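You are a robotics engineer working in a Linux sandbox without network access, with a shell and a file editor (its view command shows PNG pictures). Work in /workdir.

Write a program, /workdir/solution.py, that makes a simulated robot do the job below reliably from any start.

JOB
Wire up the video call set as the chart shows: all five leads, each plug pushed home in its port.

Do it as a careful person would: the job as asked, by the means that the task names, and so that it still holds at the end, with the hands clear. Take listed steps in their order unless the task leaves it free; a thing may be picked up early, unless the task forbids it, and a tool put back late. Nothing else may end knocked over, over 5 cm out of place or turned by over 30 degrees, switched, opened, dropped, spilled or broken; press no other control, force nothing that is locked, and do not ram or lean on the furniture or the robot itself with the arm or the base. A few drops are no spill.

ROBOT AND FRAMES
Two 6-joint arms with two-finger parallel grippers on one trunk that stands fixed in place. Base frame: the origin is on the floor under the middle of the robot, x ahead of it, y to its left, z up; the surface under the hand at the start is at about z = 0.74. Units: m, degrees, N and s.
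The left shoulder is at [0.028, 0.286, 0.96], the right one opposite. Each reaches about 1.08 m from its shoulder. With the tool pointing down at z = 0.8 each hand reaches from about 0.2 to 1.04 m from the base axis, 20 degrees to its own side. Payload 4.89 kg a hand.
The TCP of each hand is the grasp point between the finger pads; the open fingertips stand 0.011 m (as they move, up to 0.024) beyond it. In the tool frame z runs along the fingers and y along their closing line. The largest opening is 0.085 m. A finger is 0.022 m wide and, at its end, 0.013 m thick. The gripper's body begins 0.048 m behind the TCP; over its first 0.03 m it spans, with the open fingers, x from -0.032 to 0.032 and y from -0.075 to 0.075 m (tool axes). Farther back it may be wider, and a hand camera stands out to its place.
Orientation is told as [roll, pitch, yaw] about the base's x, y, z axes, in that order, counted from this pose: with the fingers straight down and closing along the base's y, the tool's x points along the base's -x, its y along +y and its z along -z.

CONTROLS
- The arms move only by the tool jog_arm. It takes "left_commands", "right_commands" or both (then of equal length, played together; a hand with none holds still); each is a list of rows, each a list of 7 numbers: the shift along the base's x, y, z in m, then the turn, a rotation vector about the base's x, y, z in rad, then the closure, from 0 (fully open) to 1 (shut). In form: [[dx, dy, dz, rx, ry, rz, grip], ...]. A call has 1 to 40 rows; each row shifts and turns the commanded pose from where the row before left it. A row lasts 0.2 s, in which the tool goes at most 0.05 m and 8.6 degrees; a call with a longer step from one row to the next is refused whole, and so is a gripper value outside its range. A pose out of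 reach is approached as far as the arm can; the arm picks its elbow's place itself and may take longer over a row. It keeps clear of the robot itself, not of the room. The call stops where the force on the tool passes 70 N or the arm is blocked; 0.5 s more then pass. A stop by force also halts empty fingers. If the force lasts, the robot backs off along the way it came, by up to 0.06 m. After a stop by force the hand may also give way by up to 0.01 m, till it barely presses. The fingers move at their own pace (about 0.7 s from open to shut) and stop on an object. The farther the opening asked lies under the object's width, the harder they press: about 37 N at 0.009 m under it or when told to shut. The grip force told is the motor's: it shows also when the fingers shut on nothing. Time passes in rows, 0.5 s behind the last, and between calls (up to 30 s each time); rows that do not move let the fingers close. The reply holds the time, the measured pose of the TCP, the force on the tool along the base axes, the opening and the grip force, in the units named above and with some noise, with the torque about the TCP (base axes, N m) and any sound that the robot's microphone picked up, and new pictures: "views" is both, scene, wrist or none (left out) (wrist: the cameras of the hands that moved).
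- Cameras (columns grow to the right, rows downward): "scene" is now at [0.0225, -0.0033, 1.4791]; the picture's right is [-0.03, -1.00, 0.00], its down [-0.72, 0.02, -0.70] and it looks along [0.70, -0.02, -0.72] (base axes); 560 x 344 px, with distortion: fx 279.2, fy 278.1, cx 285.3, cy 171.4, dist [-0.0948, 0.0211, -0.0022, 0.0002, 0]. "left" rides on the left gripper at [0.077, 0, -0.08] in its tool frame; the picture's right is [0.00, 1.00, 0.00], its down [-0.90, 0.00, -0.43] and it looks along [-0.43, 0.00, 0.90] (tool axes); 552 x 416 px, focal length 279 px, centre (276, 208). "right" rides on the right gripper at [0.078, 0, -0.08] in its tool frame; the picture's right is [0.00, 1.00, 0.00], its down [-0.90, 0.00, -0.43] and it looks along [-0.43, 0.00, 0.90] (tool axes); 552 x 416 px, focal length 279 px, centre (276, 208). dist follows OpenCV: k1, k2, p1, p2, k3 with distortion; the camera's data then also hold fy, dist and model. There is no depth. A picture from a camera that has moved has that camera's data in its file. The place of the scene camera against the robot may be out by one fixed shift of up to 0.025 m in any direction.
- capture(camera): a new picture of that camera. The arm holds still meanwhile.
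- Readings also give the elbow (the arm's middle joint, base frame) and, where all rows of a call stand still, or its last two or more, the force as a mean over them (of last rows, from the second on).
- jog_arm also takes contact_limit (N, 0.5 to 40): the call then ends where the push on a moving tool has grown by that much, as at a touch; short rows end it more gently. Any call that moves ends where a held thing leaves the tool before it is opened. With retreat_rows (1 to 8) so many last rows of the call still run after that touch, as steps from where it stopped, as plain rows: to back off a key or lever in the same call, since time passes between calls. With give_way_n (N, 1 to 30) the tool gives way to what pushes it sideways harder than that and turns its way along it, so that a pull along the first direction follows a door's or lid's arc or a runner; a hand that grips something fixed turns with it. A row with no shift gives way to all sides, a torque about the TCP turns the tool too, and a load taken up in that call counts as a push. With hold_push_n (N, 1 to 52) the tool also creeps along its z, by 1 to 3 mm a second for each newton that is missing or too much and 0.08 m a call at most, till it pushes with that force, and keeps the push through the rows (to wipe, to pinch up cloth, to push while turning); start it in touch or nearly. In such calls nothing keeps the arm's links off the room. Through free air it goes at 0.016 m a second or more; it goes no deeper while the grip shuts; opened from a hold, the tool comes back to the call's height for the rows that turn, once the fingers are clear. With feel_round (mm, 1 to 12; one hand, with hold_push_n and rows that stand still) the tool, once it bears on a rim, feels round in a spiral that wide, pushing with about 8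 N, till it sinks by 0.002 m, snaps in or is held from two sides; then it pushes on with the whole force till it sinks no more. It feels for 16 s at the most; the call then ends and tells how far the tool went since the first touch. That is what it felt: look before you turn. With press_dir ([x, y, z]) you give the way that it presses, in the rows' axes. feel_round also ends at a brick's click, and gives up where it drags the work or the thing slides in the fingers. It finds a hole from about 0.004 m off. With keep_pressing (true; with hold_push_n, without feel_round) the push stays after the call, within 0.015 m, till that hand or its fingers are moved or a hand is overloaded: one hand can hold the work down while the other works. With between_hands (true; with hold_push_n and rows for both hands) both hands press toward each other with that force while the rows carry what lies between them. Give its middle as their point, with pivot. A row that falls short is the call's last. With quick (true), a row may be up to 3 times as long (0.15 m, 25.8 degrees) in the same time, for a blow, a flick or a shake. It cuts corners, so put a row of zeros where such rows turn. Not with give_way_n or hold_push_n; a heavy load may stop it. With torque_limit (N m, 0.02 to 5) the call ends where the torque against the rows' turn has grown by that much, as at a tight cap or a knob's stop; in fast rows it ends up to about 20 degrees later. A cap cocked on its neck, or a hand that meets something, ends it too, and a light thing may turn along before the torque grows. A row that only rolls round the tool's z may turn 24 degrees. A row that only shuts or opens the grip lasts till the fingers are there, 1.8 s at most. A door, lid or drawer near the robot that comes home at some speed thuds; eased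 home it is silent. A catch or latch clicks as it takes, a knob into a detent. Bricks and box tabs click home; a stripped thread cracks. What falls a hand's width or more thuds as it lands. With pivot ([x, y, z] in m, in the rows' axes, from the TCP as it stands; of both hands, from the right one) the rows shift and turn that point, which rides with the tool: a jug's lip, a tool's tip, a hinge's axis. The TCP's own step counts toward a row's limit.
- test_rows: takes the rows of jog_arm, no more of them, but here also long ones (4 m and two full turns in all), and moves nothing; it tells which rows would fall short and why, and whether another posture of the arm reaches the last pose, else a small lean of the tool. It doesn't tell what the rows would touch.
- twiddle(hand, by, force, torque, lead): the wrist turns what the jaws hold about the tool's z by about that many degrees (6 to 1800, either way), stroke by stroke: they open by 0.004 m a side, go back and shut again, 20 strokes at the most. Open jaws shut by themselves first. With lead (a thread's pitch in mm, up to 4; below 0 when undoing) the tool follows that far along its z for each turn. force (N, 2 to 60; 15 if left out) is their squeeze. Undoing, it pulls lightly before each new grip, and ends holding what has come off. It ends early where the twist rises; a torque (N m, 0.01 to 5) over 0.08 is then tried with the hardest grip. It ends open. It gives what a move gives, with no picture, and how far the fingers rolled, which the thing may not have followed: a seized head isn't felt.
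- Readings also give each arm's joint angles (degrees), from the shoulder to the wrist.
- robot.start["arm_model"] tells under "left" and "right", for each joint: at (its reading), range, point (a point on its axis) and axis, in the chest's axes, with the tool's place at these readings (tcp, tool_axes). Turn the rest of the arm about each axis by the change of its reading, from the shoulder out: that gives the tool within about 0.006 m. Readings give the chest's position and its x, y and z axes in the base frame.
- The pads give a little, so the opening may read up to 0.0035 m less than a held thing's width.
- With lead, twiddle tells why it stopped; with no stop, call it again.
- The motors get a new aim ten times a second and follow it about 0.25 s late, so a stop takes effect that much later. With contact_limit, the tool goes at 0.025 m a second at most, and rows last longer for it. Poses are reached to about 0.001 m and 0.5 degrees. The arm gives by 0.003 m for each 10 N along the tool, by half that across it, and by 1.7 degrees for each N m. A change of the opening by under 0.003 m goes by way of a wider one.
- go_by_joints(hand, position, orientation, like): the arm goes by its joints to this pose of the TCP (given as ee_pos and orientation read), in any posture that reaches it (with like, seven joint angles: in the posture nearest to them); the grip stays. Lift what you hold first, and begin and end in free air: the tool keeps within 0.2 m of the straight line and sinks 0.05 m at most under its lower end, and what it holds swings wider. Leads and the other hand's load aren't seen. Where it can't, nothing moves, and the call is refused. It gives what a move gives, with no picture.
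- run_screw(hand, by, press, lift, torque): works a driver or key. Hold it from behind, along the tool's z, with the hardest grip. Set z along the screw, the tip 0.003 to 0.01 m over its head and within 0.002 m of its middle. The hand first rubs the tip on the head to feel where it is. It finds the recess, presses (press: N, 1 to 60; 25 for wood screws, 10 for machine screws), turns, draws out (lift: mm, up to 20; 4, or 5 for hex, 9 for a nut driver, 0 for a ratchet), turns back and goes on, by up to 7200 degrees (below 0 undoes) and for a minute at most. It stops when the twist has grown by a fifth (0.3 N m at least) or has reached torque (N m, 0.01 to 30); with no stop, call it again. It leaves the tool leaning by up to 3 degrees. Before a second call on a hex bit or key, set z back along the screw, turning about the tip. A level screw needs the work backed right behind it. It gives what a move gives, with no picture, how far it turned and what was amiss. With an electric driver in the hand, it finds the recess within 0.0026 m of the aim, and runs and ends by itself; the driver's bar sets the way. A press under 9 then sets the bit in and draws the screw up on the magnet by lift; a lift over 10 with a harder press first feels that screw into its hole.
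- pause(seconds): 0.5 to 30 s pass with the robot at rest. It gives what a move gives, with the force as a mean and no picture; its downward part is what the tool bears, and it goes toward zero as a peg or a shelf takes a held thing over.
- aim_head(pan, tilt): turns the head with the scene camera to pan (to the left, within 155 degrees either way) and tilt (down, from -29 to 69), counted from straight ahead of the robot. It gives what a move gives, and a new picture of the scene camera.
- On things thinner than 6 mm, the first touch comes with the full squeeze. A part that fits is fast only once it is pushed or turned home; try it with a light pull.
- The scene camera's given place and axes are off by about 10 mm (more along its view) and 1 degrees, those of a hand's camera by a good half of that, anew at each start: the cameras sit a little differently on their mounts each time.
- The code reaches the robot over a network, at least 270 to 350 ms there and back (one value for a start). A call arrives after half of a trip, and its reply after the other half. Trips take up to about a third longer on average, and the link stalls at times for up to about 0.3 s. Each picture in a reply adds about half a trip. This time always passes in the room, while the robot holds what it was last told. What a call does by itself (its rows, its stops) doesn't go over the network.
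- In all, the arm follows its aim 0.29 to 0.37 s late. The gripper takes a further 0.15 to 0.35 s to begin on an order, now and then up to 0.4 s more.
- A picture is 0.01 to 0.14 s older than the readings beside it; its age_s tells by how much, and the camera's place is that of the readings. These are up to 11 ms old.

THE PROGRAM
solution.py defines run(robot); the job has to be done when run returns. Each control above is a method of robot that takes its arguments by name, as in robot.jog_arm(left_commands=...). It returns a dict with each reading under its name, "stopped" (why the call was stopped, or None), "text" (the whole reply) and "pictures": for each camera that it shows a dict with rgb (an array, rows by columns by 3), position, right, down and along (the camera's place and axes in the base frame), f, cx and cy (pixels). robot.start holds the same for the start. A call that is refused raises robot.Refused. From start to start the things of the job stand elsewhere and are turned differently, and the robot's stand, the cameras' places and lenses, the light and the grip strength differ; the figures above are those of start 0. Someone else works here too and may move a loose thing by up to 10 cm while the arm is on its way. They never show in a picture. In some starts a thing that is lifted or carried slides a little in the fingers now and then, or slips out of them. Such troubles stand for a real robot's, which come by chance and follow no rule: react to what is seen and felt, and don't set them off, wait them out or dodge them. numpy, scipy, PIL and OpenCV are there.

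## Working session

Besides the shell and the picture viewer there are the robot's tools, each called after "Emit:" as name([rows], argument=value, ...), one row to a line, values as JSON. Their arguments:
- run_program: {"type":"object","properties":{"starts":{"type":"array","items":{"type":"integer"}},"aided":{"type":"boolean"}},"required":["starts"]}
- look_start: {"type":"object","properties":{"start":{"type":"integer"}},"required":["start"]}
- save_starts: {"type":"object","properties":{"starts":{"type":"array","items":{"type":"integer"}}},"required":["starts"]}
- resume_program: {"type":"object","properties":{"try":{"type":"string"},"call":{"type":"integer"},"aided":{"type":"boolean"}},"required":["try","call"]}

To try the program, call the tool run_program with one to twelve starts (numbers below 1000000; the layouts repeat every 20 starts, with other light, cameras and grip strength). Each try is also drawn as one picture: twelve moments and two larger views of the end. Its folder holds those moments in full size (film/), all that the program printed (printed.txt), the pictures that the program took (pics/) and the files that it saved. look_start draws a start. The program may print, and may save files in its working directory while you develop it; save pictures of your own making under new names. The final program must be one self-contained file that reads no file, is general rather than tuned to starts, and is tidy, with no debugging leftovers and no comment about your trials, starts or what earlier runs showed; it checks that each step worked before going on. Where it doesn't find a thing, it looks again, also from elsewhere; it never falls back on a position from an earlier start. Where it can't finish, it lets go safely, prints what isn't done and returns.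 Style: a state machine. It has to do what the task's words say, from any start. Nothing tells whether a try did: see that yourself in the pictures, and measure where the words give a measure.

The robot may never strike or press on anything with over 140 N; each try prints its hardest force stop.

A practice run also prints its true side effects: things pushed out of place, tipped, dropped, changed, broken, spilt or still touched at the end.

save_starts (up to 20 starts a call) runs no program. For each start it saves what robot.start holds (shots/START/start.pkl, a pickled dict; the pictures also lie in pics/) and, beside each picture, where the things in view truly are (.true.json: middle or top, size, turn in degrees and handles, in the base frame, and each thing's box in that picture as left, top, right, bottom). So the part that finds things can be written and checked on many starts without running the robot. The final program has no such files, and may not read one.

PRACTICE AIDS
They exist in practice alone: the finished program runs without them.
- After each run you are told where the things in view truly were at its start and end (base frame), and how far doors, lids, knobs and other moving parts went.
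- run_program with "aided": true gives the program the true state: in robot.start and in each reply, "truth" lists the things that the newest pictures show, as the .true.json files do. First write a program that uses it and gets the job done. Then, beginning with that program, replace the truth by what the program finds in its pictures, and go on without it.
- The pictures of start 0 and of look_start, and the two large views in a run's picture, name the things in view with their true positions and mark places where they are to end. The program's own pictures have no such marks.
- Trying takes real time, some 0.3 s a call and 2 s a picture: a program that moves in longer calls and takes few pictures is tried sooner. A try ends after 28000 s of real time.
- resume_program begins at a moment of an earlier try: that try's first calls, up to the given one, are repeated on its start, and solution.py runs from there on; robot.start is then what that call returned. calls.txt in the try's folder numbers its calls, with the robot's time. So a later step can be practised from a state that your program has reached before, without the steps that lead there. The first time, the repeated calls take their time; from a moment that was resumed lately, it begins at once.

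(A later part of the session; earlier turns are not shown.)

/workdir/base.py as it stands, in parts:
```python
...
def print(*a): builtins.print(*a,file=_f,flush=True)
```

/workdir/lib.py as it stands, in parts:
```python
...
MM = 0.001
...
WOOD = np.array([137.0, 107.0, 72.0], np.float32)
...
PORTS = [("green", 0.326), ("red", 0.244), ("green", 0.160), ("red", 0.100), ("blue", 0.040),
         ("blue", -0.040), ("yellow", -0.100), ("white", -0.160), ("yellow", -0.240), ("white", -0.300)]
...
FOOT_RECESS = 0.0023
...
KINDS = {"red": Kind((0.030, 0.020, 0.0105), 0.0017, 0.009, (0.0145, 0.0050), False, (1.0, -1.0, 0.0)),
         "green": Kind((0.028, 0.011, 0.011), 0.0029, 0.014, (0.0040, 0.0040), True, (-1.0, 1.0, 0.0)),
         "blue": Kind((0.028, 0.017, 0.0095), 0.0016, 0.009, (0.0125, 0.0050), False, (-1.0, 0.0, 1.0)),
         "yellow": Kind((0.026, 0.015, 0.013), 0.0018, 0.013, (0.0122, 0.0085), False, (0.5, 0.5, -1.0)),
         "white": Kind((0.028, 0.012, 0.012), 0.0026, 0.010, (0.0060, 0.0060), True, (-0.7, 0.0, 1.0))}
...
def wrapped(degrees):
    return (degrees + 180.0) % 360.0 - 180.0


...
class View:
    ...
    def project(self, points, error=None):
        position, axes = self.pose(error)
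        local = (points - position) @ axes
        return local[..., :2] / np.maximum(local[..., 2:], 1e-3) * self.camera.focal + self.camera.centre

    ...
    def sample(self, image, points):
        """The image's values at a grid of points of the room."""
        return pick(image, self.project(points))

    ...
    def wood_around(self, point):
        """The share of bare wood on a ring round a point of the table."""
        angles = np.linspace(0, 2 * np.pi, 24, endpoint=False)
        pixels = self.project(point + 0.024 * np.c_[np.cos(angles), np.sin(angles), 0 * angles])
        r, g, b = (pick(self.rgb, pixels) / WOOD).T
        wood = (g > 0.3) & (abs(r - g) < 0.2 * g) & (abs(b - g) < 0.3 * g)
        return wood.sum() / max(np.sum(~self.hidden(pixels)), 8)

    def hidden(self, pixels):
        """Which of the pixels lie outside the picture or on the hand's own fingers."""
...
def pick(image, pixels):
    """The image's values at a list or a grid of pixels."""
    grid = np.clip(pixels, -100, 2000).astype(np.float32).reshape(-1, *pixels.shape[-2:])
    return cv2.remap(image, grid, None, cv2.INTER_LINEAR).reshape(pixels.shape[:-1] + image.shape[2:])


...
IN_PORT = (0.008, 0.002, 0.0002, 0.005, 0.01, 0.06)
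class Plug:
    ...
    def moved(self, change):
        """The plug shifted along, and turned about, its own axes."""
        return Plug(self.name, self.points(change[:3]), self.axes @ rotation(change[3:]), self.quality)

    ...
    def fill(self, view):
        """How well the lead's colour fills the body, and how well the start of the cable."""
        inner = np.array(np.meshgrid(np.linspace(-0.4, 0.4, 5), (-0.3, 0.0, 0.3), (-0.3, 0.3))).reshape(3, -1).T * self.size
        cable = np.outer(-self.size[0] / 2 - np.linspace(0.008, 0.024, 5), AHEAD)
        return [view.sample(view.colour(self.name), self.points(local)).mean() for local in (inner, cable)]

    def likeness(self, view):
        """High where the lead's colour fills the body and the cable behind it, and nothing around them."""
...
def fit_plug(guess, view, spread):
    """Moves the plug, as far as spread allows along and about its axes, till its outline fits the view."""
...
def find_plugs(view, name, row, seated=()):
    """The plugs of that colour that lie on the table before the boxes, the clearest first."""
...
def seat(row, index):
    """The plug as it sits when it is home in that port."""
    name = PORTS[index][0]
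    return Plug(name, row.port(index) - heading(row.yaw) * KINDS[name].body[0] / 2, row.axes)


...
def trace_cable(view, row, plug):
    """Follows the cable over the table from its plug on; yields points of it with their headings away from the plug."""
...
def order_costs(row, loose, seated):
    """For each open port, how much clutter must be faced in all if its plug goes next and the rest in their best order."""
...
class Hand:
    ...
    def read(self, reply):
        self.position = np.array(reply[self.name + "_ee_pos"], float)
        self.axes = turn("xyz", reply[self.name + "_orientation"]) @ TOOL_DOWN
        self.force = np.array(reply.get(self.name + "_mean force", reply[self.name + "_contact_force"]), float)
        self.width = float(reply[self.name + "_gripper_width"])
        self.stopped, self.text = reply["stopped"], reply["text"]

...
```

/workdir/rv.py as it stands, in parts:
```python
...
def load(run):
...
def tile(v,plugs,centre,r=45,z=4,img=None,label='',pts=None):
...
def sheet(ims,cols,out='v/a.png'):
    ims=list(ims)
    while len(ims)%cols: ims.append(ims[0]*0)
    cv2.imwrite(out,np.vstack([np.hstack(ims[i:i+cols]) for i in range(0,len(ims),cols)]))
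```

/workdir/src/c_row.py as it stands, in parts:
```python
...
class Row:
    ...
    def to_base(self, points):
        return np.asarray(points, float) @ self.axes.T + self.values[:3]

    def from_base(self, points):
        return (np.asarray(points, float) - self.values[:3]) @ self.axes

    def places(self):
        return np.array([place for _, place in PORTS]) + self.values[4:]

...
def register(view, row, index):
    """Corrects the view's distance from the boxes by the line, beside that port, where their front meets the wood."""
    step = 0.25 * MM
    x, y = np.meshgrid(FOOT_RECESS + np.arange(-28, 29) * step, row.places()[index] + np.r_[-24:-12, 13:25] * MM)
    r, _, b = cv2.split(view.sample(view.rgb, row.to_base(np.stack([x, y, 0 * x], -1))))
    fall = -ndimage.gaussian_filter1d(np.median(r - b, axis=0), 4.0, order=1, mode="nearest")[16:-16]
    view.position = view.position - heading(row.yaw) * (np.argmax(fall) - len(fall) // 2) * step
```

```bash
cd /workdir && cat > t_walk.py <<'E'
from rv import *
seqs=[]
for run in ['014_start%d'%s for s in range(4)]+['016_start%d'%s for s in range(4,12)]:
    get=load(run); raw=get.raw
    for h in ('left','right'):
        aim=np.array(raw[0][2][h+'_ee_pos']); cur=[]
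        for n,(name,kw,rep) in enumerate(raw[1:],1):
            if name=='jog_arm' and h+'_commands' in kw:
                R=np.array(kw[h+'_commands']); aim=aim+R[:,:3].sum(0); p=np.array(rep[h+'_ee_pos'])
                if rep['stopped'] or 'hold_push_n' in kw: seqs.append(cur); cur=[]; aim=p
                else: cur.append(np.r_[(p-aim)*1e3,np.linalg.norm(R[:,:3].sum(0))*1e3,np.linalg.norm(R[0,:3])*1e3,'contact_limit' in kw,np.degrees(np.linalg.norm(R[:,3:6].sum(0))),R[:,:3].sum(0)*1e3])
        seqs.append(cur)
seqs=[np.array(s) for s in seqs if len(s)>3]
np.set_printoptions(precision=2)
for lag in (1,2,3,5,8,12,20):
    d=np.vstack([s[lag:,:3]-s[:-lag,:3] for s in seqs if len(s)>lag]); print('lag',lag,len(d),d.std(0))
d=np.vstack([np.c_[s[1:,:3]-s[:-1,:3],s[1:,3:]] for s in seqs])
for lo,hi in ((-1,0.01),(0.01,5),(5,12),(12,30),(30,70),(70,120),(120,200),(200,900)):
    for cl in (0,1):
        m=(d[:,3]>lo)&(d[:,3]<=hi)&(d[:,5]==cl)
        if m.sum()>3: print(lo,hi,'cl',cl,m.sum(),'std',d[m,:3].std(0),'mad',1.48*np.median(abs(d[m,:3]),axis=0),'along',np.mean((d[m,:3]*d[m,7:10]).sum(1)/np.maximum(d[m,3],1e-6)).round(2))
s=max(seqs,key=len); print(s[:45,:7].round(1))
E
python3 t_walk.py
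```

```text
lag 1 2433 [1.36 1.29 1.29]
lag 2 2262 [1.54 1.46 1.39]
lag 3 2091 [1.61 1.48 1.43]
lag 5 1751 [1.73 1.66 1.53]
lag 8 1266 [1.87 1.85 1.68]
lag 12 732 [2.06 2.1  1.85]
lag 20 272 [2.01 2.46 2.1 ]
-1 0.01 cl 0 217 std [0.33 0.4  0.45] mad [0.   0.   0.15] along 0.0
0.01 5 cl 0 81 std [0.77 0.67 0.72] mad [0.49 0.34 0.37] along 0.1
0.01 5 cl 1 12 std [1.03 0.59 0.95] mad [1.58 0.44 0.91] along -0.02
5 12 cl 0 48 std [0.89 1.18 1.09] mad [1.04 1.08 1.1 ] along -0.2
5 12 cl 1 116 std [1.02 1.03 0.93] mad [0.9  0.94 0.89] along -0.04
12 30 cl 0 86 std [1.37 1.22 1.38] mad [1.35 1.17 1.32] along -0.02
12 30 cl 1 96 std [1.97 1.1  1.02] mad [1.16 1.18 1.01] along -0.42
30 70 cl 0 366 std [1.48 1.18 1.24] mad [1.25 1.19 1.24] along -0.07
30 70 cl 1 417 std [1.11 1.12 1.18] mad [1.04 1.18 1.1 ] along -0.04
70 120 cl 0 143 std [1.52 1.49 1.29] mad [1.48 1.31 1.28] along -0.25
70 120 cl 1 66 std [1.4  1.37 1.41] mad [1.09 1.15 1.1 ] along -0.08
120 200 cl 0 304 std [1.66 1.64 1.62] mad [1.54 1.53 1.38] along 0.09
120 200 cl 1 44 std [1.11 1.19 0.93] mad [1.1  0.95 0.94] along -0.06
200 900 cl 0 428 std [1.55 1.65 1.62] mad [1.5  1.59 1.55] along 0.1
200 900 cl 1 8 std [1.07 1.68 1.23] mad [1.82 0.96 1.41] along 0.25
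[[ -0.7   0.4   0.3   1.2   1.2   0.    0. ]
 [ -1.2   0.1   3.1  68.4  13.7   0.    0. ]
 [ -0.3  -0.4   1.  143.   28.6   0.   23.9]
 [ -1.3   0.8  -0.3 163.9  32.8   0.    0.1]
 [ -3.   -0.1   0.5  60.9  30.4   0.    7. ]
 [ -1.4   1.2  -0.3 270.4  33.8   0.   12. ]
 [  0.7   0.3   0.9 218.7  31.2   0.    5. ]
 [  0.   -1.3  -0.8 164.2  32.8   0.    0.1]
 [  0.1  -0.2   0.2  60.1  30.1   0.    7. ]
 [ -2.6   0.1   2.8  63.1  31.6   0.    0.1]
 [  0.7   1.3   2.1  29.2   4.2   0.   46.4]
 [ -1.2  -0.1   1.5  62.3   4.8   1.    0. ]
 [ -0.5   0.8   1.6  18.    3.6   1.    0. ]
 [ -0.4   0.9   1.3   0.    0.    0.    0. ]
 [ -2.3   1.8   0.6   7.5   2.5   1.    0. ]
 [ -2.4   1.8   0.6   0.    0.    0.    0. ]
 [ -2.4   1.7   0.6   0.    0.    0.    0. ]
 [ -0.7  -0.2   0.1  40.    8.    0.    0. ]
 [ -1.9  -0.9  -0.5  33.8  11.3   0.    0. ]
 [  0.2  -0.1   1.5 144.2  24.    0.   40.6]
 [ -2.5  -0.2   2.1 164.6  32.9   0.    0. ]
 [ -0.2   1.1   1.4 241.3  34.5   0.    5.1]
 [ -1.9  -1.5   2.4 218.6  31.2   0.    5. ]
 [ -0.1  -0.7   2.5 164.8  33.    0.    0.1]
 [ -0.3  -1.6   3.4  20.2  20.2   0.    0.1]
 [ -0.5   0.9   1.7 229.2  32.7   0.    5.1]
 [  0.6  -0.6   1.5 226.2  32.3   0.   12. ]
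 [ -1.1  -0.1   0.9  51.9  10.4   0.   28.9]
 [ -2.    0.    0.3  65.6   4.7   1.    0. ]
 [ -0.3   0.5   1.8  14.2   3.5   1.    0. ]
 [ -0.3   0.4   1.7   0.    0.    0.    0. ]
 [ -2.1   0.6   0.9   8.4   2.8   1.    0. ]
 [ -1.2   0.5   2.4   0.    0.    0.    0. ]
 [ -1.2   0.5   1.3   5.    1.7   0.    0. ]
 [ -0.5  -0.7   0.6  22.2   1.    1.    0. ]
 [ -1.1   0.7   1.   51.6   2.5   1.    0. ]
 [ -1.    0.7   1.    0.    0.    0.    0. ]
 [ -0.6   1.3  -0.6  40.   10.    0.    0. ]
 [ -3.6  -0.1   0.4  29.6  14.8   0.    0. ]
 [ -1.5  -1.2   1.  142.9  28.6   0.   26.9]
 [ -1.8  -0.9   1.7 164.6  32.9   0.    0.1]
 [ -2.   -2.3   1.7  20.2  20.2   0.    0.1]
 [ -0.8  -0.7   1.3 229.3  32.8   0.    5. ]
 [ -1.5  -2.5  -0.2 261.7  32.7   0.   12. ]
 [ -1.6   0.1   0.1  39.5   7.9   0.   34. ]]
```

```bash
cd /workdir && grep -E "^(overview|inspect)" runs/016_start6/dbg.txt | head -8 | cut -c1-330; python3 - <<'E'
from rv import *
get=load('016_start6'); v=get(28)
print({k:round(c,2) for k,c in order_costs(v.row,v.loose,set()).items()})
for n in (41,45,47,49):
    v=get(n); seats=[seat(v.row,i) for i in v.rec['seated']]
    print(v.n,v.row.from_base(v.position)*1e3,[(v.row.from_base(p.position)*1e3,round(p.quality,2),round(p.likeness(v),2)) for p in find_plugs(v,'red',v.row,seats)])
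E
```

```text
overview #23-26 -> INSPECT seated | 0 g[-127 169] y-33 q1.00; 1 r[-93 325] y-20 q1.00; 2 g[-160 119] y-34 q1.00; 3 r[-114 269] y-20 q1.00; 4 b[-108 43] y-31 q1.00; 5 b[-139 -9] y-31 q0.97; 6 y[-87 -223] y-3 q1.00; 7 w[-166 -92] y-1 q0.96; 8 y[-91 -283] y-4 q1.00; 9 w[-168 -152] y-1 q0.96 
inspect #27-28 -> APPROACH port 1 l r[-92 326] y-21 q0.69 try 1 CARRY tilt 15 yaw -21 shift -2 clr 1.0 
overview #40-49 -> INSPECT seated 1 | 0 g[-127 169] y-34 q1.00; 2 g[-160 119] y-34 q1.00; 3 r[-63 235] y9 q0.84; 4 b[-108 43] y-31 q1.00; 5 b[-139 -8] y-31 q0.97; 6 y[-88 -222] y-4 q1.00; 7 w[-166 -92] y-1 q0.96; 8 y[-91 -283] y-5 q1.00; 9 w[-168 -152] y-2 q0.96 
inspect #50-51 -> APPROACH port 0 l g[-127 170] y-34 q1.00 try 1 CARRY tilt 15 yaw -34 shift -2 clr 1.0 
overview #63-68 -> INSPECT seated 01 | 2 g[-157 121] y-54 q1.00; 3 r[-61 235] y9 q0.84; 4 b[-107 42] y-31 q1.00; 5 b[-138 -10] y-31 q0.97; 6 y[-87 -223] y-4 q1.00; 7 w[-166 -92] y-1 q0.96; 8 y[-90 -284] y-5 q1.00; 9 w[-167 -152] y-1 q0.96 
inspect #69-71 -> APPROACH port 2 l g[-160 120] y-54 q1.00 try 1 CARRY tilt 15 yaw -54 shift -2 clr 1.0 
overview #83-86 -> INSPECT seated 012 | 3 r[-240 -454] y-177 q0.68; 4 b[-107 43] y-31 q1.00; 5 b[-138 -9] y-31 q1.00; 6 y[-87 -223] y-3 q1.00; 7 w[-166 -92] y-1 q0.96; 8 y[-90 -283] y-3 q1.00; 9 w[-167 -152] y-1 q0.96 
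inspect #87-88 -> APPROACH port 8 r y[-91 -283] y-3 q1.00 try 1 CARRY tilt 15 yaw -3 shift -2 clr 1.0 
{1: np.float64(2.08), 3: np.float64(3.08), 0: np.float64(3.68), 2: np.float64(2.85), 4: np.float64(2.11), 5: np.float64(2.09), 6: np.float64(2.84), 8: np.float64(2.08), 7: np.float64(3.01), 9: np.float64(2.84)}
41 [-100.6  189.1  239.1] []
45 [-54.8 305.4 122.7] []
47 [-161.8  319.7  110.5] []
49 [-49.8 191.2 108.9] [(array([-62.8, 235.1,   5.2]), np.float64(0.84), np.float32(1.27))]
```

```bash
cd /workdir && cat > t_false.py <<'E'
from rv import *
import sys,pickle
out=[]
def wood2(view,row,point):
    angles = np.linspace(0, 2 * np.pi, 24, endpoint=False)
    ring=point + 0.024 * np.c_[np.cos(angles), np.sin(angles), 0 * angles]
    pixels = view.project(ring)
    r, g, b = (pick(view.rgb, pixels) / WOOD).T
    wood = (g > 0.3) & (abs(r - g) < 0.2 * g) & (abs(b - g) < 0.3 * g)
    ok=~view.hidden(pixels)&(row.from_base(ring)[:,0]<-0.003)
    return (wood&ok).sum() / max(ok.sum(), 6)
for run in sys.argv[2:]:
    get=load(run); ns=[n for n in sorted(get.recs) if n>20]
    for n in ns:
        r=get.recs[n]
        if r['opening']<0.08: continue
        v=get(n); z=v.row.from_base(v.position)[2]
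        if z<0.1 or (z>0.2 and n%2): continue
        if not v.truth: continue
        seats=[seat(v.row,i) for i in r['seated']]
        for name in KINDS:
            if sum(PORTS[i][0]==name for i in r['seated'])==2: continue
            for p in find_plugs(v,name,v.row,seats):
                T=[t for t in v.truth if t['name']==name+' plug']
                d=min([np.linalg.norm(np.array(t['centre'][:2])-p.position[:2]) for t in T],default=1)
                out.append((run[4:],n,name,*(v.row.from_base(p.position)[:2]*1e3),p.yaw,z,d*1e3,p.quality,p.likeness(v),v.wood_around(p.position),wood2(v,v.row,p.position),len(list(trace_cable(v,v.row,p)))))
pickle.dump(out,open(sys.argv[1],'wb'))
E
(python3 t_false.py v/f1.pkl 014_start0 014_start1 014_start2 014_start3 016_start4 016_start5 & python3 t_false.py v/f2.pkl 016_start6 016_start7 016_start8 016_start9 016_start10 016_start11; wait); python3 - <<'E'
import pickle,numpy as np
o=pickle.load(open('/workdir/v/f1.pkl','rb'))+pickle.load(open('/workdir/v/f2.pkl','rb'))
a=np.array([r[3:] for r in o],float); good=a[:,4]<10
np.set_printoptions(precision=2,suppress=True,linewidth=200)
print(len(a),good.sum()); print('good pct q,like,wood,wood2,trace\n',np.percentile(a[good,5:],[0,0.5,2,10,50],axis=0))
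seen=set()
for r,g in zip(o,good):
    key=(r[0],r[2],round(r[3]/15),round(r[4]/15))
    if not g and key not in seen:
        seen.add(key); print(r[0],r[1],r[2],np.array(r[3:6]).round(0),np.array(r[6:]))
E
```

```text
1221 998
good pct q,like,wood,wood2,trace
 [[ 0.51  0.8   0.25  0.32  0.  ]
 [ 0.53  0.9   0.37  0.42  0.  ]
 [ 0.58  1.03  0.62  0.66  3.  ]
 [ 0.68  1.21  0.79  0.79 10.  ]
 [ 0.98  1.45  0.96  0.92 25.  ]]
start0 26 blue [-138. -453.  177.] [  0.21 536.42   0.76   1.4    0.5    0.5   21.  ]
start0 26 blue [-110. -454.   -5.] [  0.21 535.56   0.74   1.03   0.25   0.25   8.  ]
start0 26 blue [ -88. -456.   -4.] [  0.21 535.95   0.71   1.04   0.29   0.29  12.  ]
start0 60 blue [ -71. -457.   -6.] [  0.21 536.99   0.79   1.29   0.42   0.42  15.  ]
start0 60 blue [-113. -454.   -5.] [  0.21 535.53   0.74   1.04   0.25   0.25   7.  ]
start1 26 blue [-138. -451.  179.] [  0.2  435.71   0.85   1.37   0.67   0.61  21.  ]
start1 26 blue [-104. -453.  177.] [  0.2  434.1    0.74   1.01   0.29   0.29  14.  ]
start1 26 blue [ -91. -454.   -4.] [  0.2  434.12   0.71   1.03   0.33   0.33   9.  ]
start1 40 blue [ -70. -455.   -6.] [  0.2  434.51   0.79   1.27   0.46   0.46  12.  ]
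start1 40 blue [-123. -451.  175.] [  0.2  433.9    0.73   1.04   0.43   0.43  17.  ]
start1 43 blue [ -63. -458.   -3.] [  0.11 438.19   0.59   1.27   0.85   0.69  12.  ]
start1 64 red [-222. -450.    3.] [  0.11 734.12   0.81   1.31   0.54   0.54   4.  ]
start2 26 blue [ -69. -454.   -6.] [  0.2  411.54   0.77   1.24   0.46   0.46  11.  ]
start2 26 blue [ -96. -452.  178.] [  0.2  409.57   0.68   0.99   0.33   0.33  11.  ]
start2 26 blue [-136. -452.  177.] [  0.2  412.79   0.62   1.26   0.6    0.6   19.  ]
start3 26 blue [-138. -452.  176.] [  0.2  386.63   0.74   1.26   0.62   0.62  17.  ]
start3 26 blue [-112. -451.   -5.] [  0.2  379.04   0.74   1.05   0.38   0.38   4.  ]
start3 26 blue [ -93. -453.   -4.] [  0.2  376.44   0.71   1.03   0.39   0.39   7.  ]
start3 26 blue [ -68. -455.   -1.] [  0.2  374.62   0.65   1.38   0.46   0.46  12.  ]
start3 78 blue [-124. -450.  175.] [  0.21 380.53   0.76   1.05   0.53   0.53  16.  ]
start4 26 red [-223. -454.    3.] [  0.23 706.96   0.86   0.83   0.79   0.79   3.  ]
start4 26 blue [-139. -451.  177.] [  0.23 462.82   0.84   1.38   0.5    0.5   22.  ]
start4 26 blue [ -87. -454.   -4.] [  0.23 471.62   0.72   1.03   0.38   0.38  16.  ]
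start4 26 blue [ -68. -456.   -4.] [  0.23 476.42   0.71   1.36   0.58   0.58  13.  ]
start4 26 blue [-109. -453.   -6.] [  0.23 467.13   0.71   1.03   0.33   0.33   4.  ]
start4 28 blue [ -64. -459.   -4.] [  0.11 480.75   0.62   1.26   0.85   0.85  12.  ]
start4 38 red [-237. -455. -177.] [  0.24 710.44   0.64   0.82   0.5    0.5    4.  ]
start4 38 blue [-113. -452.  174.] [  0.24 466.56   0.69   1.04   0.42   0.42  17.  ]
start4 58 green [-137.   85.  136.] [ 0.24 62.76  0.95  0.86  0.58  0.58  0.  ]
start4 94 blue [ -67. -457.   -1.] [  0.23 419.71   0.69   1.36   0.62   0.62  18.  ]
start5 26 red [-220. -449.    3.] [  0.23 675.12   0.82   1.32   0.65   0.65   4.  ]
start5 26 red [-240. -450. -171.] [  0.23 678.18   0.77   0.98   0.57   0.57   3.  ]
start5 26 blue [-136. -448.  176.] [  0.23 432.52   0.83   1.44   0.5    0.5   21.  ]
start5 26 blue [ -88. -452.   -1.] [  0.23 432.27   0.78   1.06   0.38   0.38  16.  ]
start5 26 blue [-105. -450.   -1.] [  0.23 431.7    0.76   1.06   0.29   0.29  13.  ]
start5 44 red [-252. -454. -177.] [  0.24 683.23   0.73   1.21   0.5    0.4    4.  ]
start5 78 blue [ -71. -452.   -1.] [  0.24 432.93   0.81   1.27   0.46   0.46  12.  ]
start5 78 blue [-118. -449.  180.] [  0.24 430.86   0.79   1.1    0.33   0.33  18.  ]
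start5 78 white [-225. -465.    3.] [  0.24 269.26   0.82   0.89   0.21   0.21   3.  ]
start5 175 green [ -49.  242. -168.] [ 0.11 16.47  0.69  0.95  0.67  0.67  1.  ]
start5 284 green [-45. 250.  28.] [ 0.24 11.76  0.8   1.01  0.75  0.75 30.  ]
start5 426 red [ -5. 252. -12.] [ 0.23 13.74  0.73  1.34  0.38  0.69 28.  ]
start6 26 red [-221. -451.    3.] [  0.24 728.75   0.84   1.26   0.71   0.71   4.  ]
start6 26 blue [-101. -452.  179.] [  0.24 445.67   0.74   1.02   0.29   0.29  14.  ]
start6 26 blue [-132. -450.  180.] [  0.24 441.71   0.69   1.13   0.46   0.46  12.  ]
start6 26 blue [ -63. -455.   -7.] [  0.24 453.49   0.63   1.24   0.54   0.54  14.  ]
start6 86 red [-240. -454. -177.] [  0.24 712.16   0.68   0.82   0.55   0.55   2.  ]
start6 86 blue [ -70. -454.   -6.] [  0.24 450.85   0.79   1.22   0.46   0.46  17.  ]
start6 191 blue [-121. -449.  179.] [  0.11 441.51   0.74   1.03   0.33   0.33  19.  ]
start7 26 blue [-128. -449. -179.] [  0.23 442.74   0.81   1.08   0.33   0.33  20.  ]
start7 26 blue [ -70. -453.   -6.] [  0.23 438.1    0.79   1.3    0.42   0.42  15.  ]
start7 26 blue [ -93. -451.   -5.] [  0.23 438.86   0.72   1.03   0.29   0.29  11.  ]
start7 42 blue [-119. -451.  175.] [  0.24 443.09   0.79   1.08   0.29   0.29  19.  ]
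start7 42 blue [ -98. -453.  176.] [  0.24 440.93   0.78   1.06   0.29   0.29  15.  ]
start8 26 blue [ -70. -454.   -6.] [  0.23 416.4    0.79   1.35   0.5    0.5   17.  ]
start8 26 blue [-104. -451.  179.] [  0.23 412.72   0.76   1.07   0.33   0.33   7.  ]
start8 26 blue [-138. -449. -179.] [  0.23 412.32   0.74   1.4    0.54   0.54  13.  ]
start8 71 blue [-121. -450.  179.] [  0.11 411.47   0.79   1.09   0.38   0.38  19.  ]
start8 71 blue [ -89. -452. -180.] [  0.11 413.19   0.78   0.96   0.33   0.33  13.  ]
start9 26 blue [-133. -449.  180.] [  0.24 472.46   0.81   1.36   0.5    0.5   18.  ]
start9 26 blue [ -98. -452.  179.] [  0.24 476.91   0.76   1.07   0.29   0.29  11.  ]
start10 24 green [-116.  202.   15.] [ 0.23 69.16  0.79  0.81  0.58  0.58  0.  ]
start10 26 red [-248. -455. -177.] [  0.24 689.99   0.65   1.05   0.5    0.5    3.  ]
start10 26 blue [-138. -449.  177.] [  0.24 402.06   0.93   1.42   0.5    0.5   22.  ]
start10 26 blue [ -99. -451.   -4.] [  0.24 402.1    0.74   1.06   0.29   0.29  14.  ]
start10 28 blue [ -71. -454.   -5.] [  0.11 405.28   0.74   1.21   0.59   0.59  12.  ]
start10 100 red [-222. -450.    4.] [  0.24 587.63   0.82   1.29   0.67   0.67   4.  ]
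start10 100 blue [ -89. -453.   -5.] [  0.24 402.79   0.78   1.08   0.33   0.33  16.  ]
start10 134 blue [-113. -451.   -5.] [  0.24 401.64   0.78   1.06   0.29   0.29   3.  ]
start11 26 blue [-108. -451.  178.] [  0.23 405.6    0.79   1.07   0.29   0.29  13.  ]
start11 26 blue [-136. -449.  179.] [  0.23 409.67   0.76   1.35   0.5    0.5   19.  ]
start11 26 blue [ -78. -453.   -5.] [  0.23 403.51   0.72   1.05   0.38   0.38  16.  ]
start11 29 blue [ -90. -454.   -4.] [  0.11 405.9    0.53   0.86   0.43   0.43   7.  ]
start11 42 red [-222. -448.    3.] [  0.23 694.37   0.85   1.21   0.75   0.75   4.  ]
start11 42 blue [-113. -449.  179.] [  0.23 404.91   0.79   1.07   0.29   0.29  16.  ]
```

```bash
cd /workdir && cat > t_skew.py <<'E'
from rv import *
import re
res=[]
def fit(v,i):
    home=seat(v.row,i); register(v,v.row,i)
    p=max((fit_plug(home.moved(np.r_[-out,np.zeros(5)]),v,IN_PORT) for out in (0,0.005,0.010)),key=lambda p:p.quality)
    d=(p.position-home.position)@home.axes
    return np.r_[-d[0]*1e3,d[1]*1e3,wrapped(p.yaw-home.yaw),p.quality,p.fill(v)[0]]
np.set_printoptions(precision=2)
for run in ['014_start%d'%s for s in range(4)]+['016_start%d'%s for s in range(4,12)]:
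    get=load(run)
    for i,a,b,g in re.findall(r'gap (\d) #(\d+)-(\d+) (\S+)',open('runs/'+run+'/dbg.txt').read())[-10:]:
        res.append(np.r_[int(i),fit(get(int(b)),int(i))])
res=np.array(res)
for i in range(10):
    r=res[res[:,0]==i][:,1:]; print(i,'mean',r.mean(0),'sd',r.std(0),'maxyaw',abs(r[:,2]).max().round(1),'minq',r[:,3].min().round(2))
get=load('016_start5')
for n in (173,213,420,437,520,531,540,554,563): print(n,fit(get(n),1))
E
python3 t_skew.py
```

```text
0 mean [-0.04 -0.01 -0.06  0.72  1.  ] sd [0.32 0.61 0.4  0.08 0.  ] maxyaw 0.9 minq 0.51
1 mean [-0.07  0.3  -0.12  0.82  1.  ] sd [0.34 0.56 0.4  0.07 0.  ] maxyaw 0.8 minq 0.63
2 mean [ 1.57 -0.02 -0.29  0.73  0.97] sd [5.61 0.35 0.73 0.08 0.09] maxyaw 2.2 minq 0.52
3 mean [-0.09 -0.34 -0.25  0.82  1.  ] sd [0.22 0.91 0.27 0.06 0.  ] maxyaw 0.7 minq 0.71
4 mean [ 0.21 -0.39 -0.    0.87  1.  ] sd [0.28 0.61 0.13 0.02 0.  ] maxyaw 0.3 minq 0.82
5 mean [-0.14  0.29 -0.03  0.91  1.  ] sd [0.96 0.68 0.28 0.02 0.  ] maxyaw 0.6 minq 0.88
6 mean [-0.23 -0.64  0.62  0.92  1.  ] sd [0.55 0.7  0.78 0.07 0.01] maxyaw 2.1 minq 0.76
7 mean [ 0.15 -0.01 -0.33  0.97  0.99] sd [0.39 0.59 1.11 0.03 0.01] maxyaw 3.9 minq 0.9
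8 mean [-0.3  -0.51 -0.05  0.9   1.  ] sd [0.39 0.77 0.26 0.1  0.  ] maxyaw 0.5 minq 0.61
9 mean [-0.1  -0.22 -0.44  0.91  0.97] sd [0.16 0.5  0.27 0.07 0.01] maxyaw 1.0 minq 0.74
173 [-0.55  0.33 -0.26  0.94  1.  ]
213 [  1.9    4.18 -11.26   0.76   1.  ]
420 [  2.1    4.58 -12.82   0.54   1.  ]
437 [  3.63   4.93 -12.69   0.95   1.  ]
520 [ 3.32  3.97 -9.77  0.83  1.  ]
531 [ 9.46  2.39 -4.9   0.83  1.  ]
540 [ 9.43  2.11 -4.95  0.74  1.  ]
554 [10.21  0.02  0.65  0.24  0.12]
563 [ 9.74 -1.71  0.09  0.24  0.13]
```

```bash
cd /workdir && cat >> t_skew.py <<'E'
print(res[res[:,0]==2]); print(res[res[:,0]==5])
E
python3 t_skew.py | tail -24; grep -n "gap [25]" runs/014_start*/dbg.txt | awk '{print $1,$3,$4,$5}' | tr '\n' ';'
```

```text
[[ 2.   20.15 -0.01 -2.23  0.52  0.69]
 [ 2.   -0.2  -0.41  0.33  0.74  1.  ]
 [ 2.   -0.39  0.35  0.46  0.73  1.  ]
 [ 2.    0.41 -0.07 -0.34  0.79  1.  ]
 [ 2.   -0.18 -0.66 -0.05  0.78  1.  ]
 [ 2.   -0.35  0.23 -0.37  0.82  1.  ]
 [ 2.    0.21 -0.09  0.24  0.69  1.  ]
 [ 2.   -0.5   0.76 -0.74  0.76  1.  ]
 [ 2.   -0.03 -0.13  0.41  0.76  1.  ]
 [ 2.    0.06 -0.17 -1.02  0.62  1.  ]
 [ 2.   -0.16  0.05 -0.24  0.77  1.  ]
 [ 2.   -0.12 -0.12  0.08  0.81  1.  ]]
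[[ 5.   -0.45 -0.05 -0.58  0.92  1.  ]
 [ 5.   -3.18  0.07 -0.36  0.9   1.  ]
 [ 5.   -0.11 -0.85  0.07  0.88  1.  ]
 [ 5.    0.22  1.07 -0.    0.91  1.  ]
 [ 5.    0.45  0.97  0.1   0.88  1.  ]
 [ 5.    0.7   1.44  0.04  0.92  1.  ]
 [ 5.    0.42  0.24  0.65  0.92  1.  ]
 [ 5.   -0.07  0.28 -0.22  0.91  1.  ]
 [ 5.   -0.14  0.32  0.    0.92  1.  ]
 [ 5.    0.12  0.03  0.06  0.93  1.  ]
 [ 5.    0.31 -0.88  0.05  0.88  1.  ]
 [ 5.    0.06  0.84 -0.12  0.92  1.  ]]
runs/014_start0/dbg.txt:96: 2 #289-290 0.9;runs/014_start0/dbg.txt:113: 2 #337-338 0.9;runs/014_start0/dbg.txt:116: 5 #344-346 -1.4;runs/014_start1/dbg.txt:64: 5 #192-194 -2.2;runs/014_start1/dbg.txt:80: 2 #232-233 -1.5;runs/014_start1/dbg.txt:84: 2 #238-239 -0.2;runs/014_start1/dbg.txt:87: 5 #245-247 -0.2;runs/014_start2/dbg.txt:95: 2 #296-297 -0.6;runs/014_start2/dbg.txt:98: 5 #303-305 -0.4;runs/014_start3/dbg.txt:51: 5 #151-153 2.2;runs/014_start3/dbg.txt:72: 5 #205-207 0.2;runs/014_start3/dbg.txt:99: 2 #275-276 0.4;runs/014_start3/dbg.txt:102: 5 #282-284 -0.3;
```

```bash
cd /workdir && cat > t_o.py <<'E'
from rv import *
ims=[]
for run,n,i in (('014_start0',338,2),('014_start1',247,5)):
    v=load(run)(n); home=seat(v.row,i); p0=v.position.copy(); register(v,v.row,i); print('reg',(v.position-p0)*1e3)
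    ps=[fit_plug(home.moved(np.r_[-out,np.zeros(5)]),v,IN_PORT) for out in (0,0.005,0.010)]
    print([(((p.position-home.position)*1e3).round(1),round(p.quality,2),np.round(p.fill(v),2)) for p in ps])
    ims.append(tile(v,ps,v.project(home.position),r=70,z=4,pts=v.project(v.row.to_base([[FOOT_RECESS,v.row.places()[i]+y*1e-3,0] for y in np.r_[-24:-12, 13:25]]))))
sheet(ims,2)
E
python3 t_o.py
```

```text
reg [0. 0. 0.]
[(array([-1. ,  0.7,  0. ]), np.float64(0.51), array([1. , 0.8], dtype=float32)), (array([-1. ,  0.7,  0. ]), np.float64(0.51), array([1. , 0.8], dtype=float32)), (array([-20.1,   0.1,   0. ]), np.float64(0.52), array([0.7, 0. ], dtype=float32))]
reg [3. 0. 0.]
[(array([3.2, 0.1, 0. ]), np.float64(0.9), array([1., 1.], dtype=float32)), (array([-5.6,  0.1,  0. ]), np.float64(0.48), array([0.8, 1. ], dtype=float32)), (array([-10.3,   0.2,   0. ]), np.float64(0.36), array([0.7, 1. ], dtype=float32))]
```

View /workdir/v/a.png

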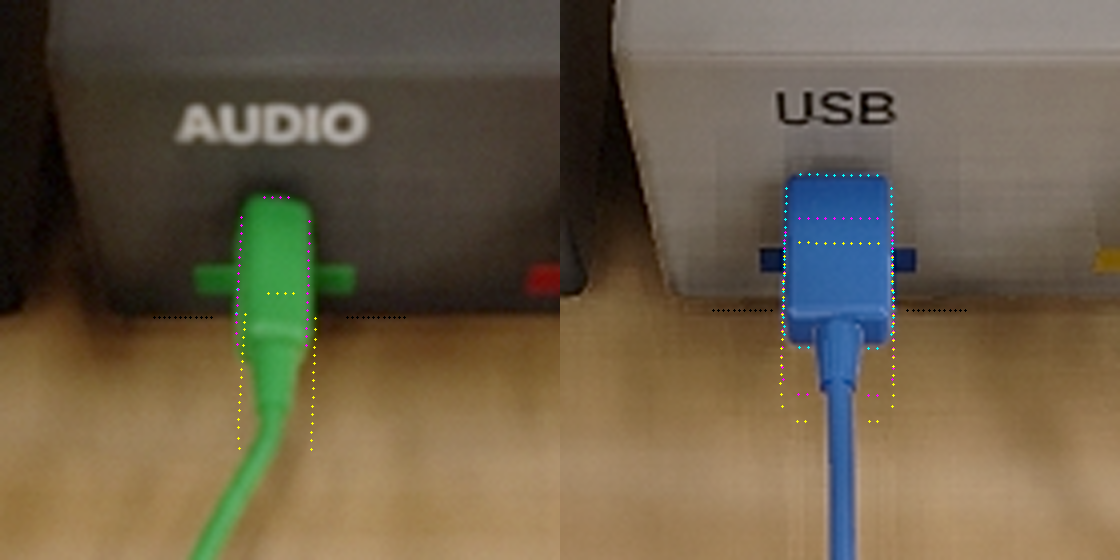

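```bash
cd /workdir && cat > t_reg.py <<'E'
from rv import *
import re
def reg(view,row,index,f):
    step = 0.25 * MM
    x, y = np.meshgrid(FOOT_RECESS + np.arange(-28, 29) * step, row.places()[index] + np.r_[-24:-12, 13:25] * MM)
    r, g, b = cv2.split(view.sample(view.rgb, row.to_base(np.stack([x, y, 0 * x], -1))))
    fall = -ndimage.gaussian_filter1d(np.median(f(r,g,b), axis=0), 4.0, order=1, mode="nearest")[16:-16]
    return (np.argmax(fall) - len(fall) // 2) * step
F={'r-b':lambda r,g,b:r-b,'s20':lambda r,g,b:(r-b)/(r+b+20),'s60':lambda r,g,b:(r-b)/(r+b+60),'s150':lambda r,g,b:(r-b)/(r+b+150),'r-1.3b':lambda r,g,b:r-1.3*b,'r-1.5b':lambda r,g,b:r-1.5*b}
res=[]
np.set_printoptions(precision=2)
for run in ['014_start%d'%s for s in range(4)]+['016_start%d'%s for s in range(4,12)]:
    get=load(run)
    for i,a,b,g in re.findall(r'gap (\d) #(\d+)-(\d+) (\S+)',open('runs/'+run+'/dbg.txt').read())[-10:]:
        i=int(i); v=get(int(b)); home=seat(v.row,i)
        p=max((fit_plug(home.moved(np.r_[-out,np.zeros(5)]),v,IN_PORT) for out in (0,0.005,0.010)),key=lambda p:p.quality+p.fill(v)[0])
        gap=(home.position-p.position)[0]
        res.append([i,gap*1e3]+[(gap+reg(v,v.row,i,f))*1e3 for f in F.values()])
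res=np.array(res); print(['none']+list(F))
for i in range(10):
    r=res[res[:,0]==i][:,1:]; print(i,'mean',r.mean(0),'sd',r.std(0))
print(res[:,1:].mean(0),res[:,1:].std(0),abs(res[:,1:]).max(0))
E
python3 t_reg.py
```

```text
['none', 'r-b', 's20', 's60', 's150', 'r-1.3b', 'r-1.5b']
0 mean [-0.38 -0.02  1.23  0.69  0.29 -0.    0.02] sd [1.49 0.38 0.71 0.46 0.38 0.38 0.49]
1 mean [-0.57 -0.07  1.22  0.6   0.31  0.06  0.14] sd [1.25 0.34 0.53 0.57 0.39 0.45 0.62]
2 mean [-0.03 -0.03  1.1   0.6   0.2   0.02  0.08] sd [0.91 0.38 0.47 0.48 0.46 0.41 0.53]
3 mean [-0.51 -0.09  1.03  0.49  0.16 -0.07 -0.18] sd [0.94 0.22 0.24 0.3  0.27 0.33 0.49]
4 mean [-0.18  0.21  1.44  0.96  0.51  0.28  0.46] sd [0.82 0.28 0.41 0.36 0.28 0.29 0.29]
5 mean [-0.08 -0.14  0.53  0.34  0.22  0.24  0.32] sd [0.92 0.96 0.46 0.41 0.34 0.33 0.38]
6 mean [-0.5  -0.21  0.21  0.02 -0.1  -0.12 -0.02] sd [0.81 0.52 0.63 0.54 0.55 0.56 0.63]
7 mean [-0.33  0.15  0.57  0.46  0.36  0.36  0.46] sd [0.88 0.39 0.37 0.42 0.36 0.42 0.45]
8 mean [-0.59 -0.3   0.91  0.37  0.06 -0.19 -0.09] sd [0.99 0.39 0.32 0.38 0.37 0.37 0.4 ]
9 mean [-0.59 -0.09  1.22  0.64  0.26  0.01  0.22] sd [0.97 0.16 0.42 0.31 0.23 0.24 0.41]
[-0.37 -0.06  0.95  0.52  0.23  0.06  0.14] [1.04 0.48 0.6  0.49 0.41 0.43 0.53] [2.88 3.18 2.58 1.95 1.45 1.36 1.61]
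```

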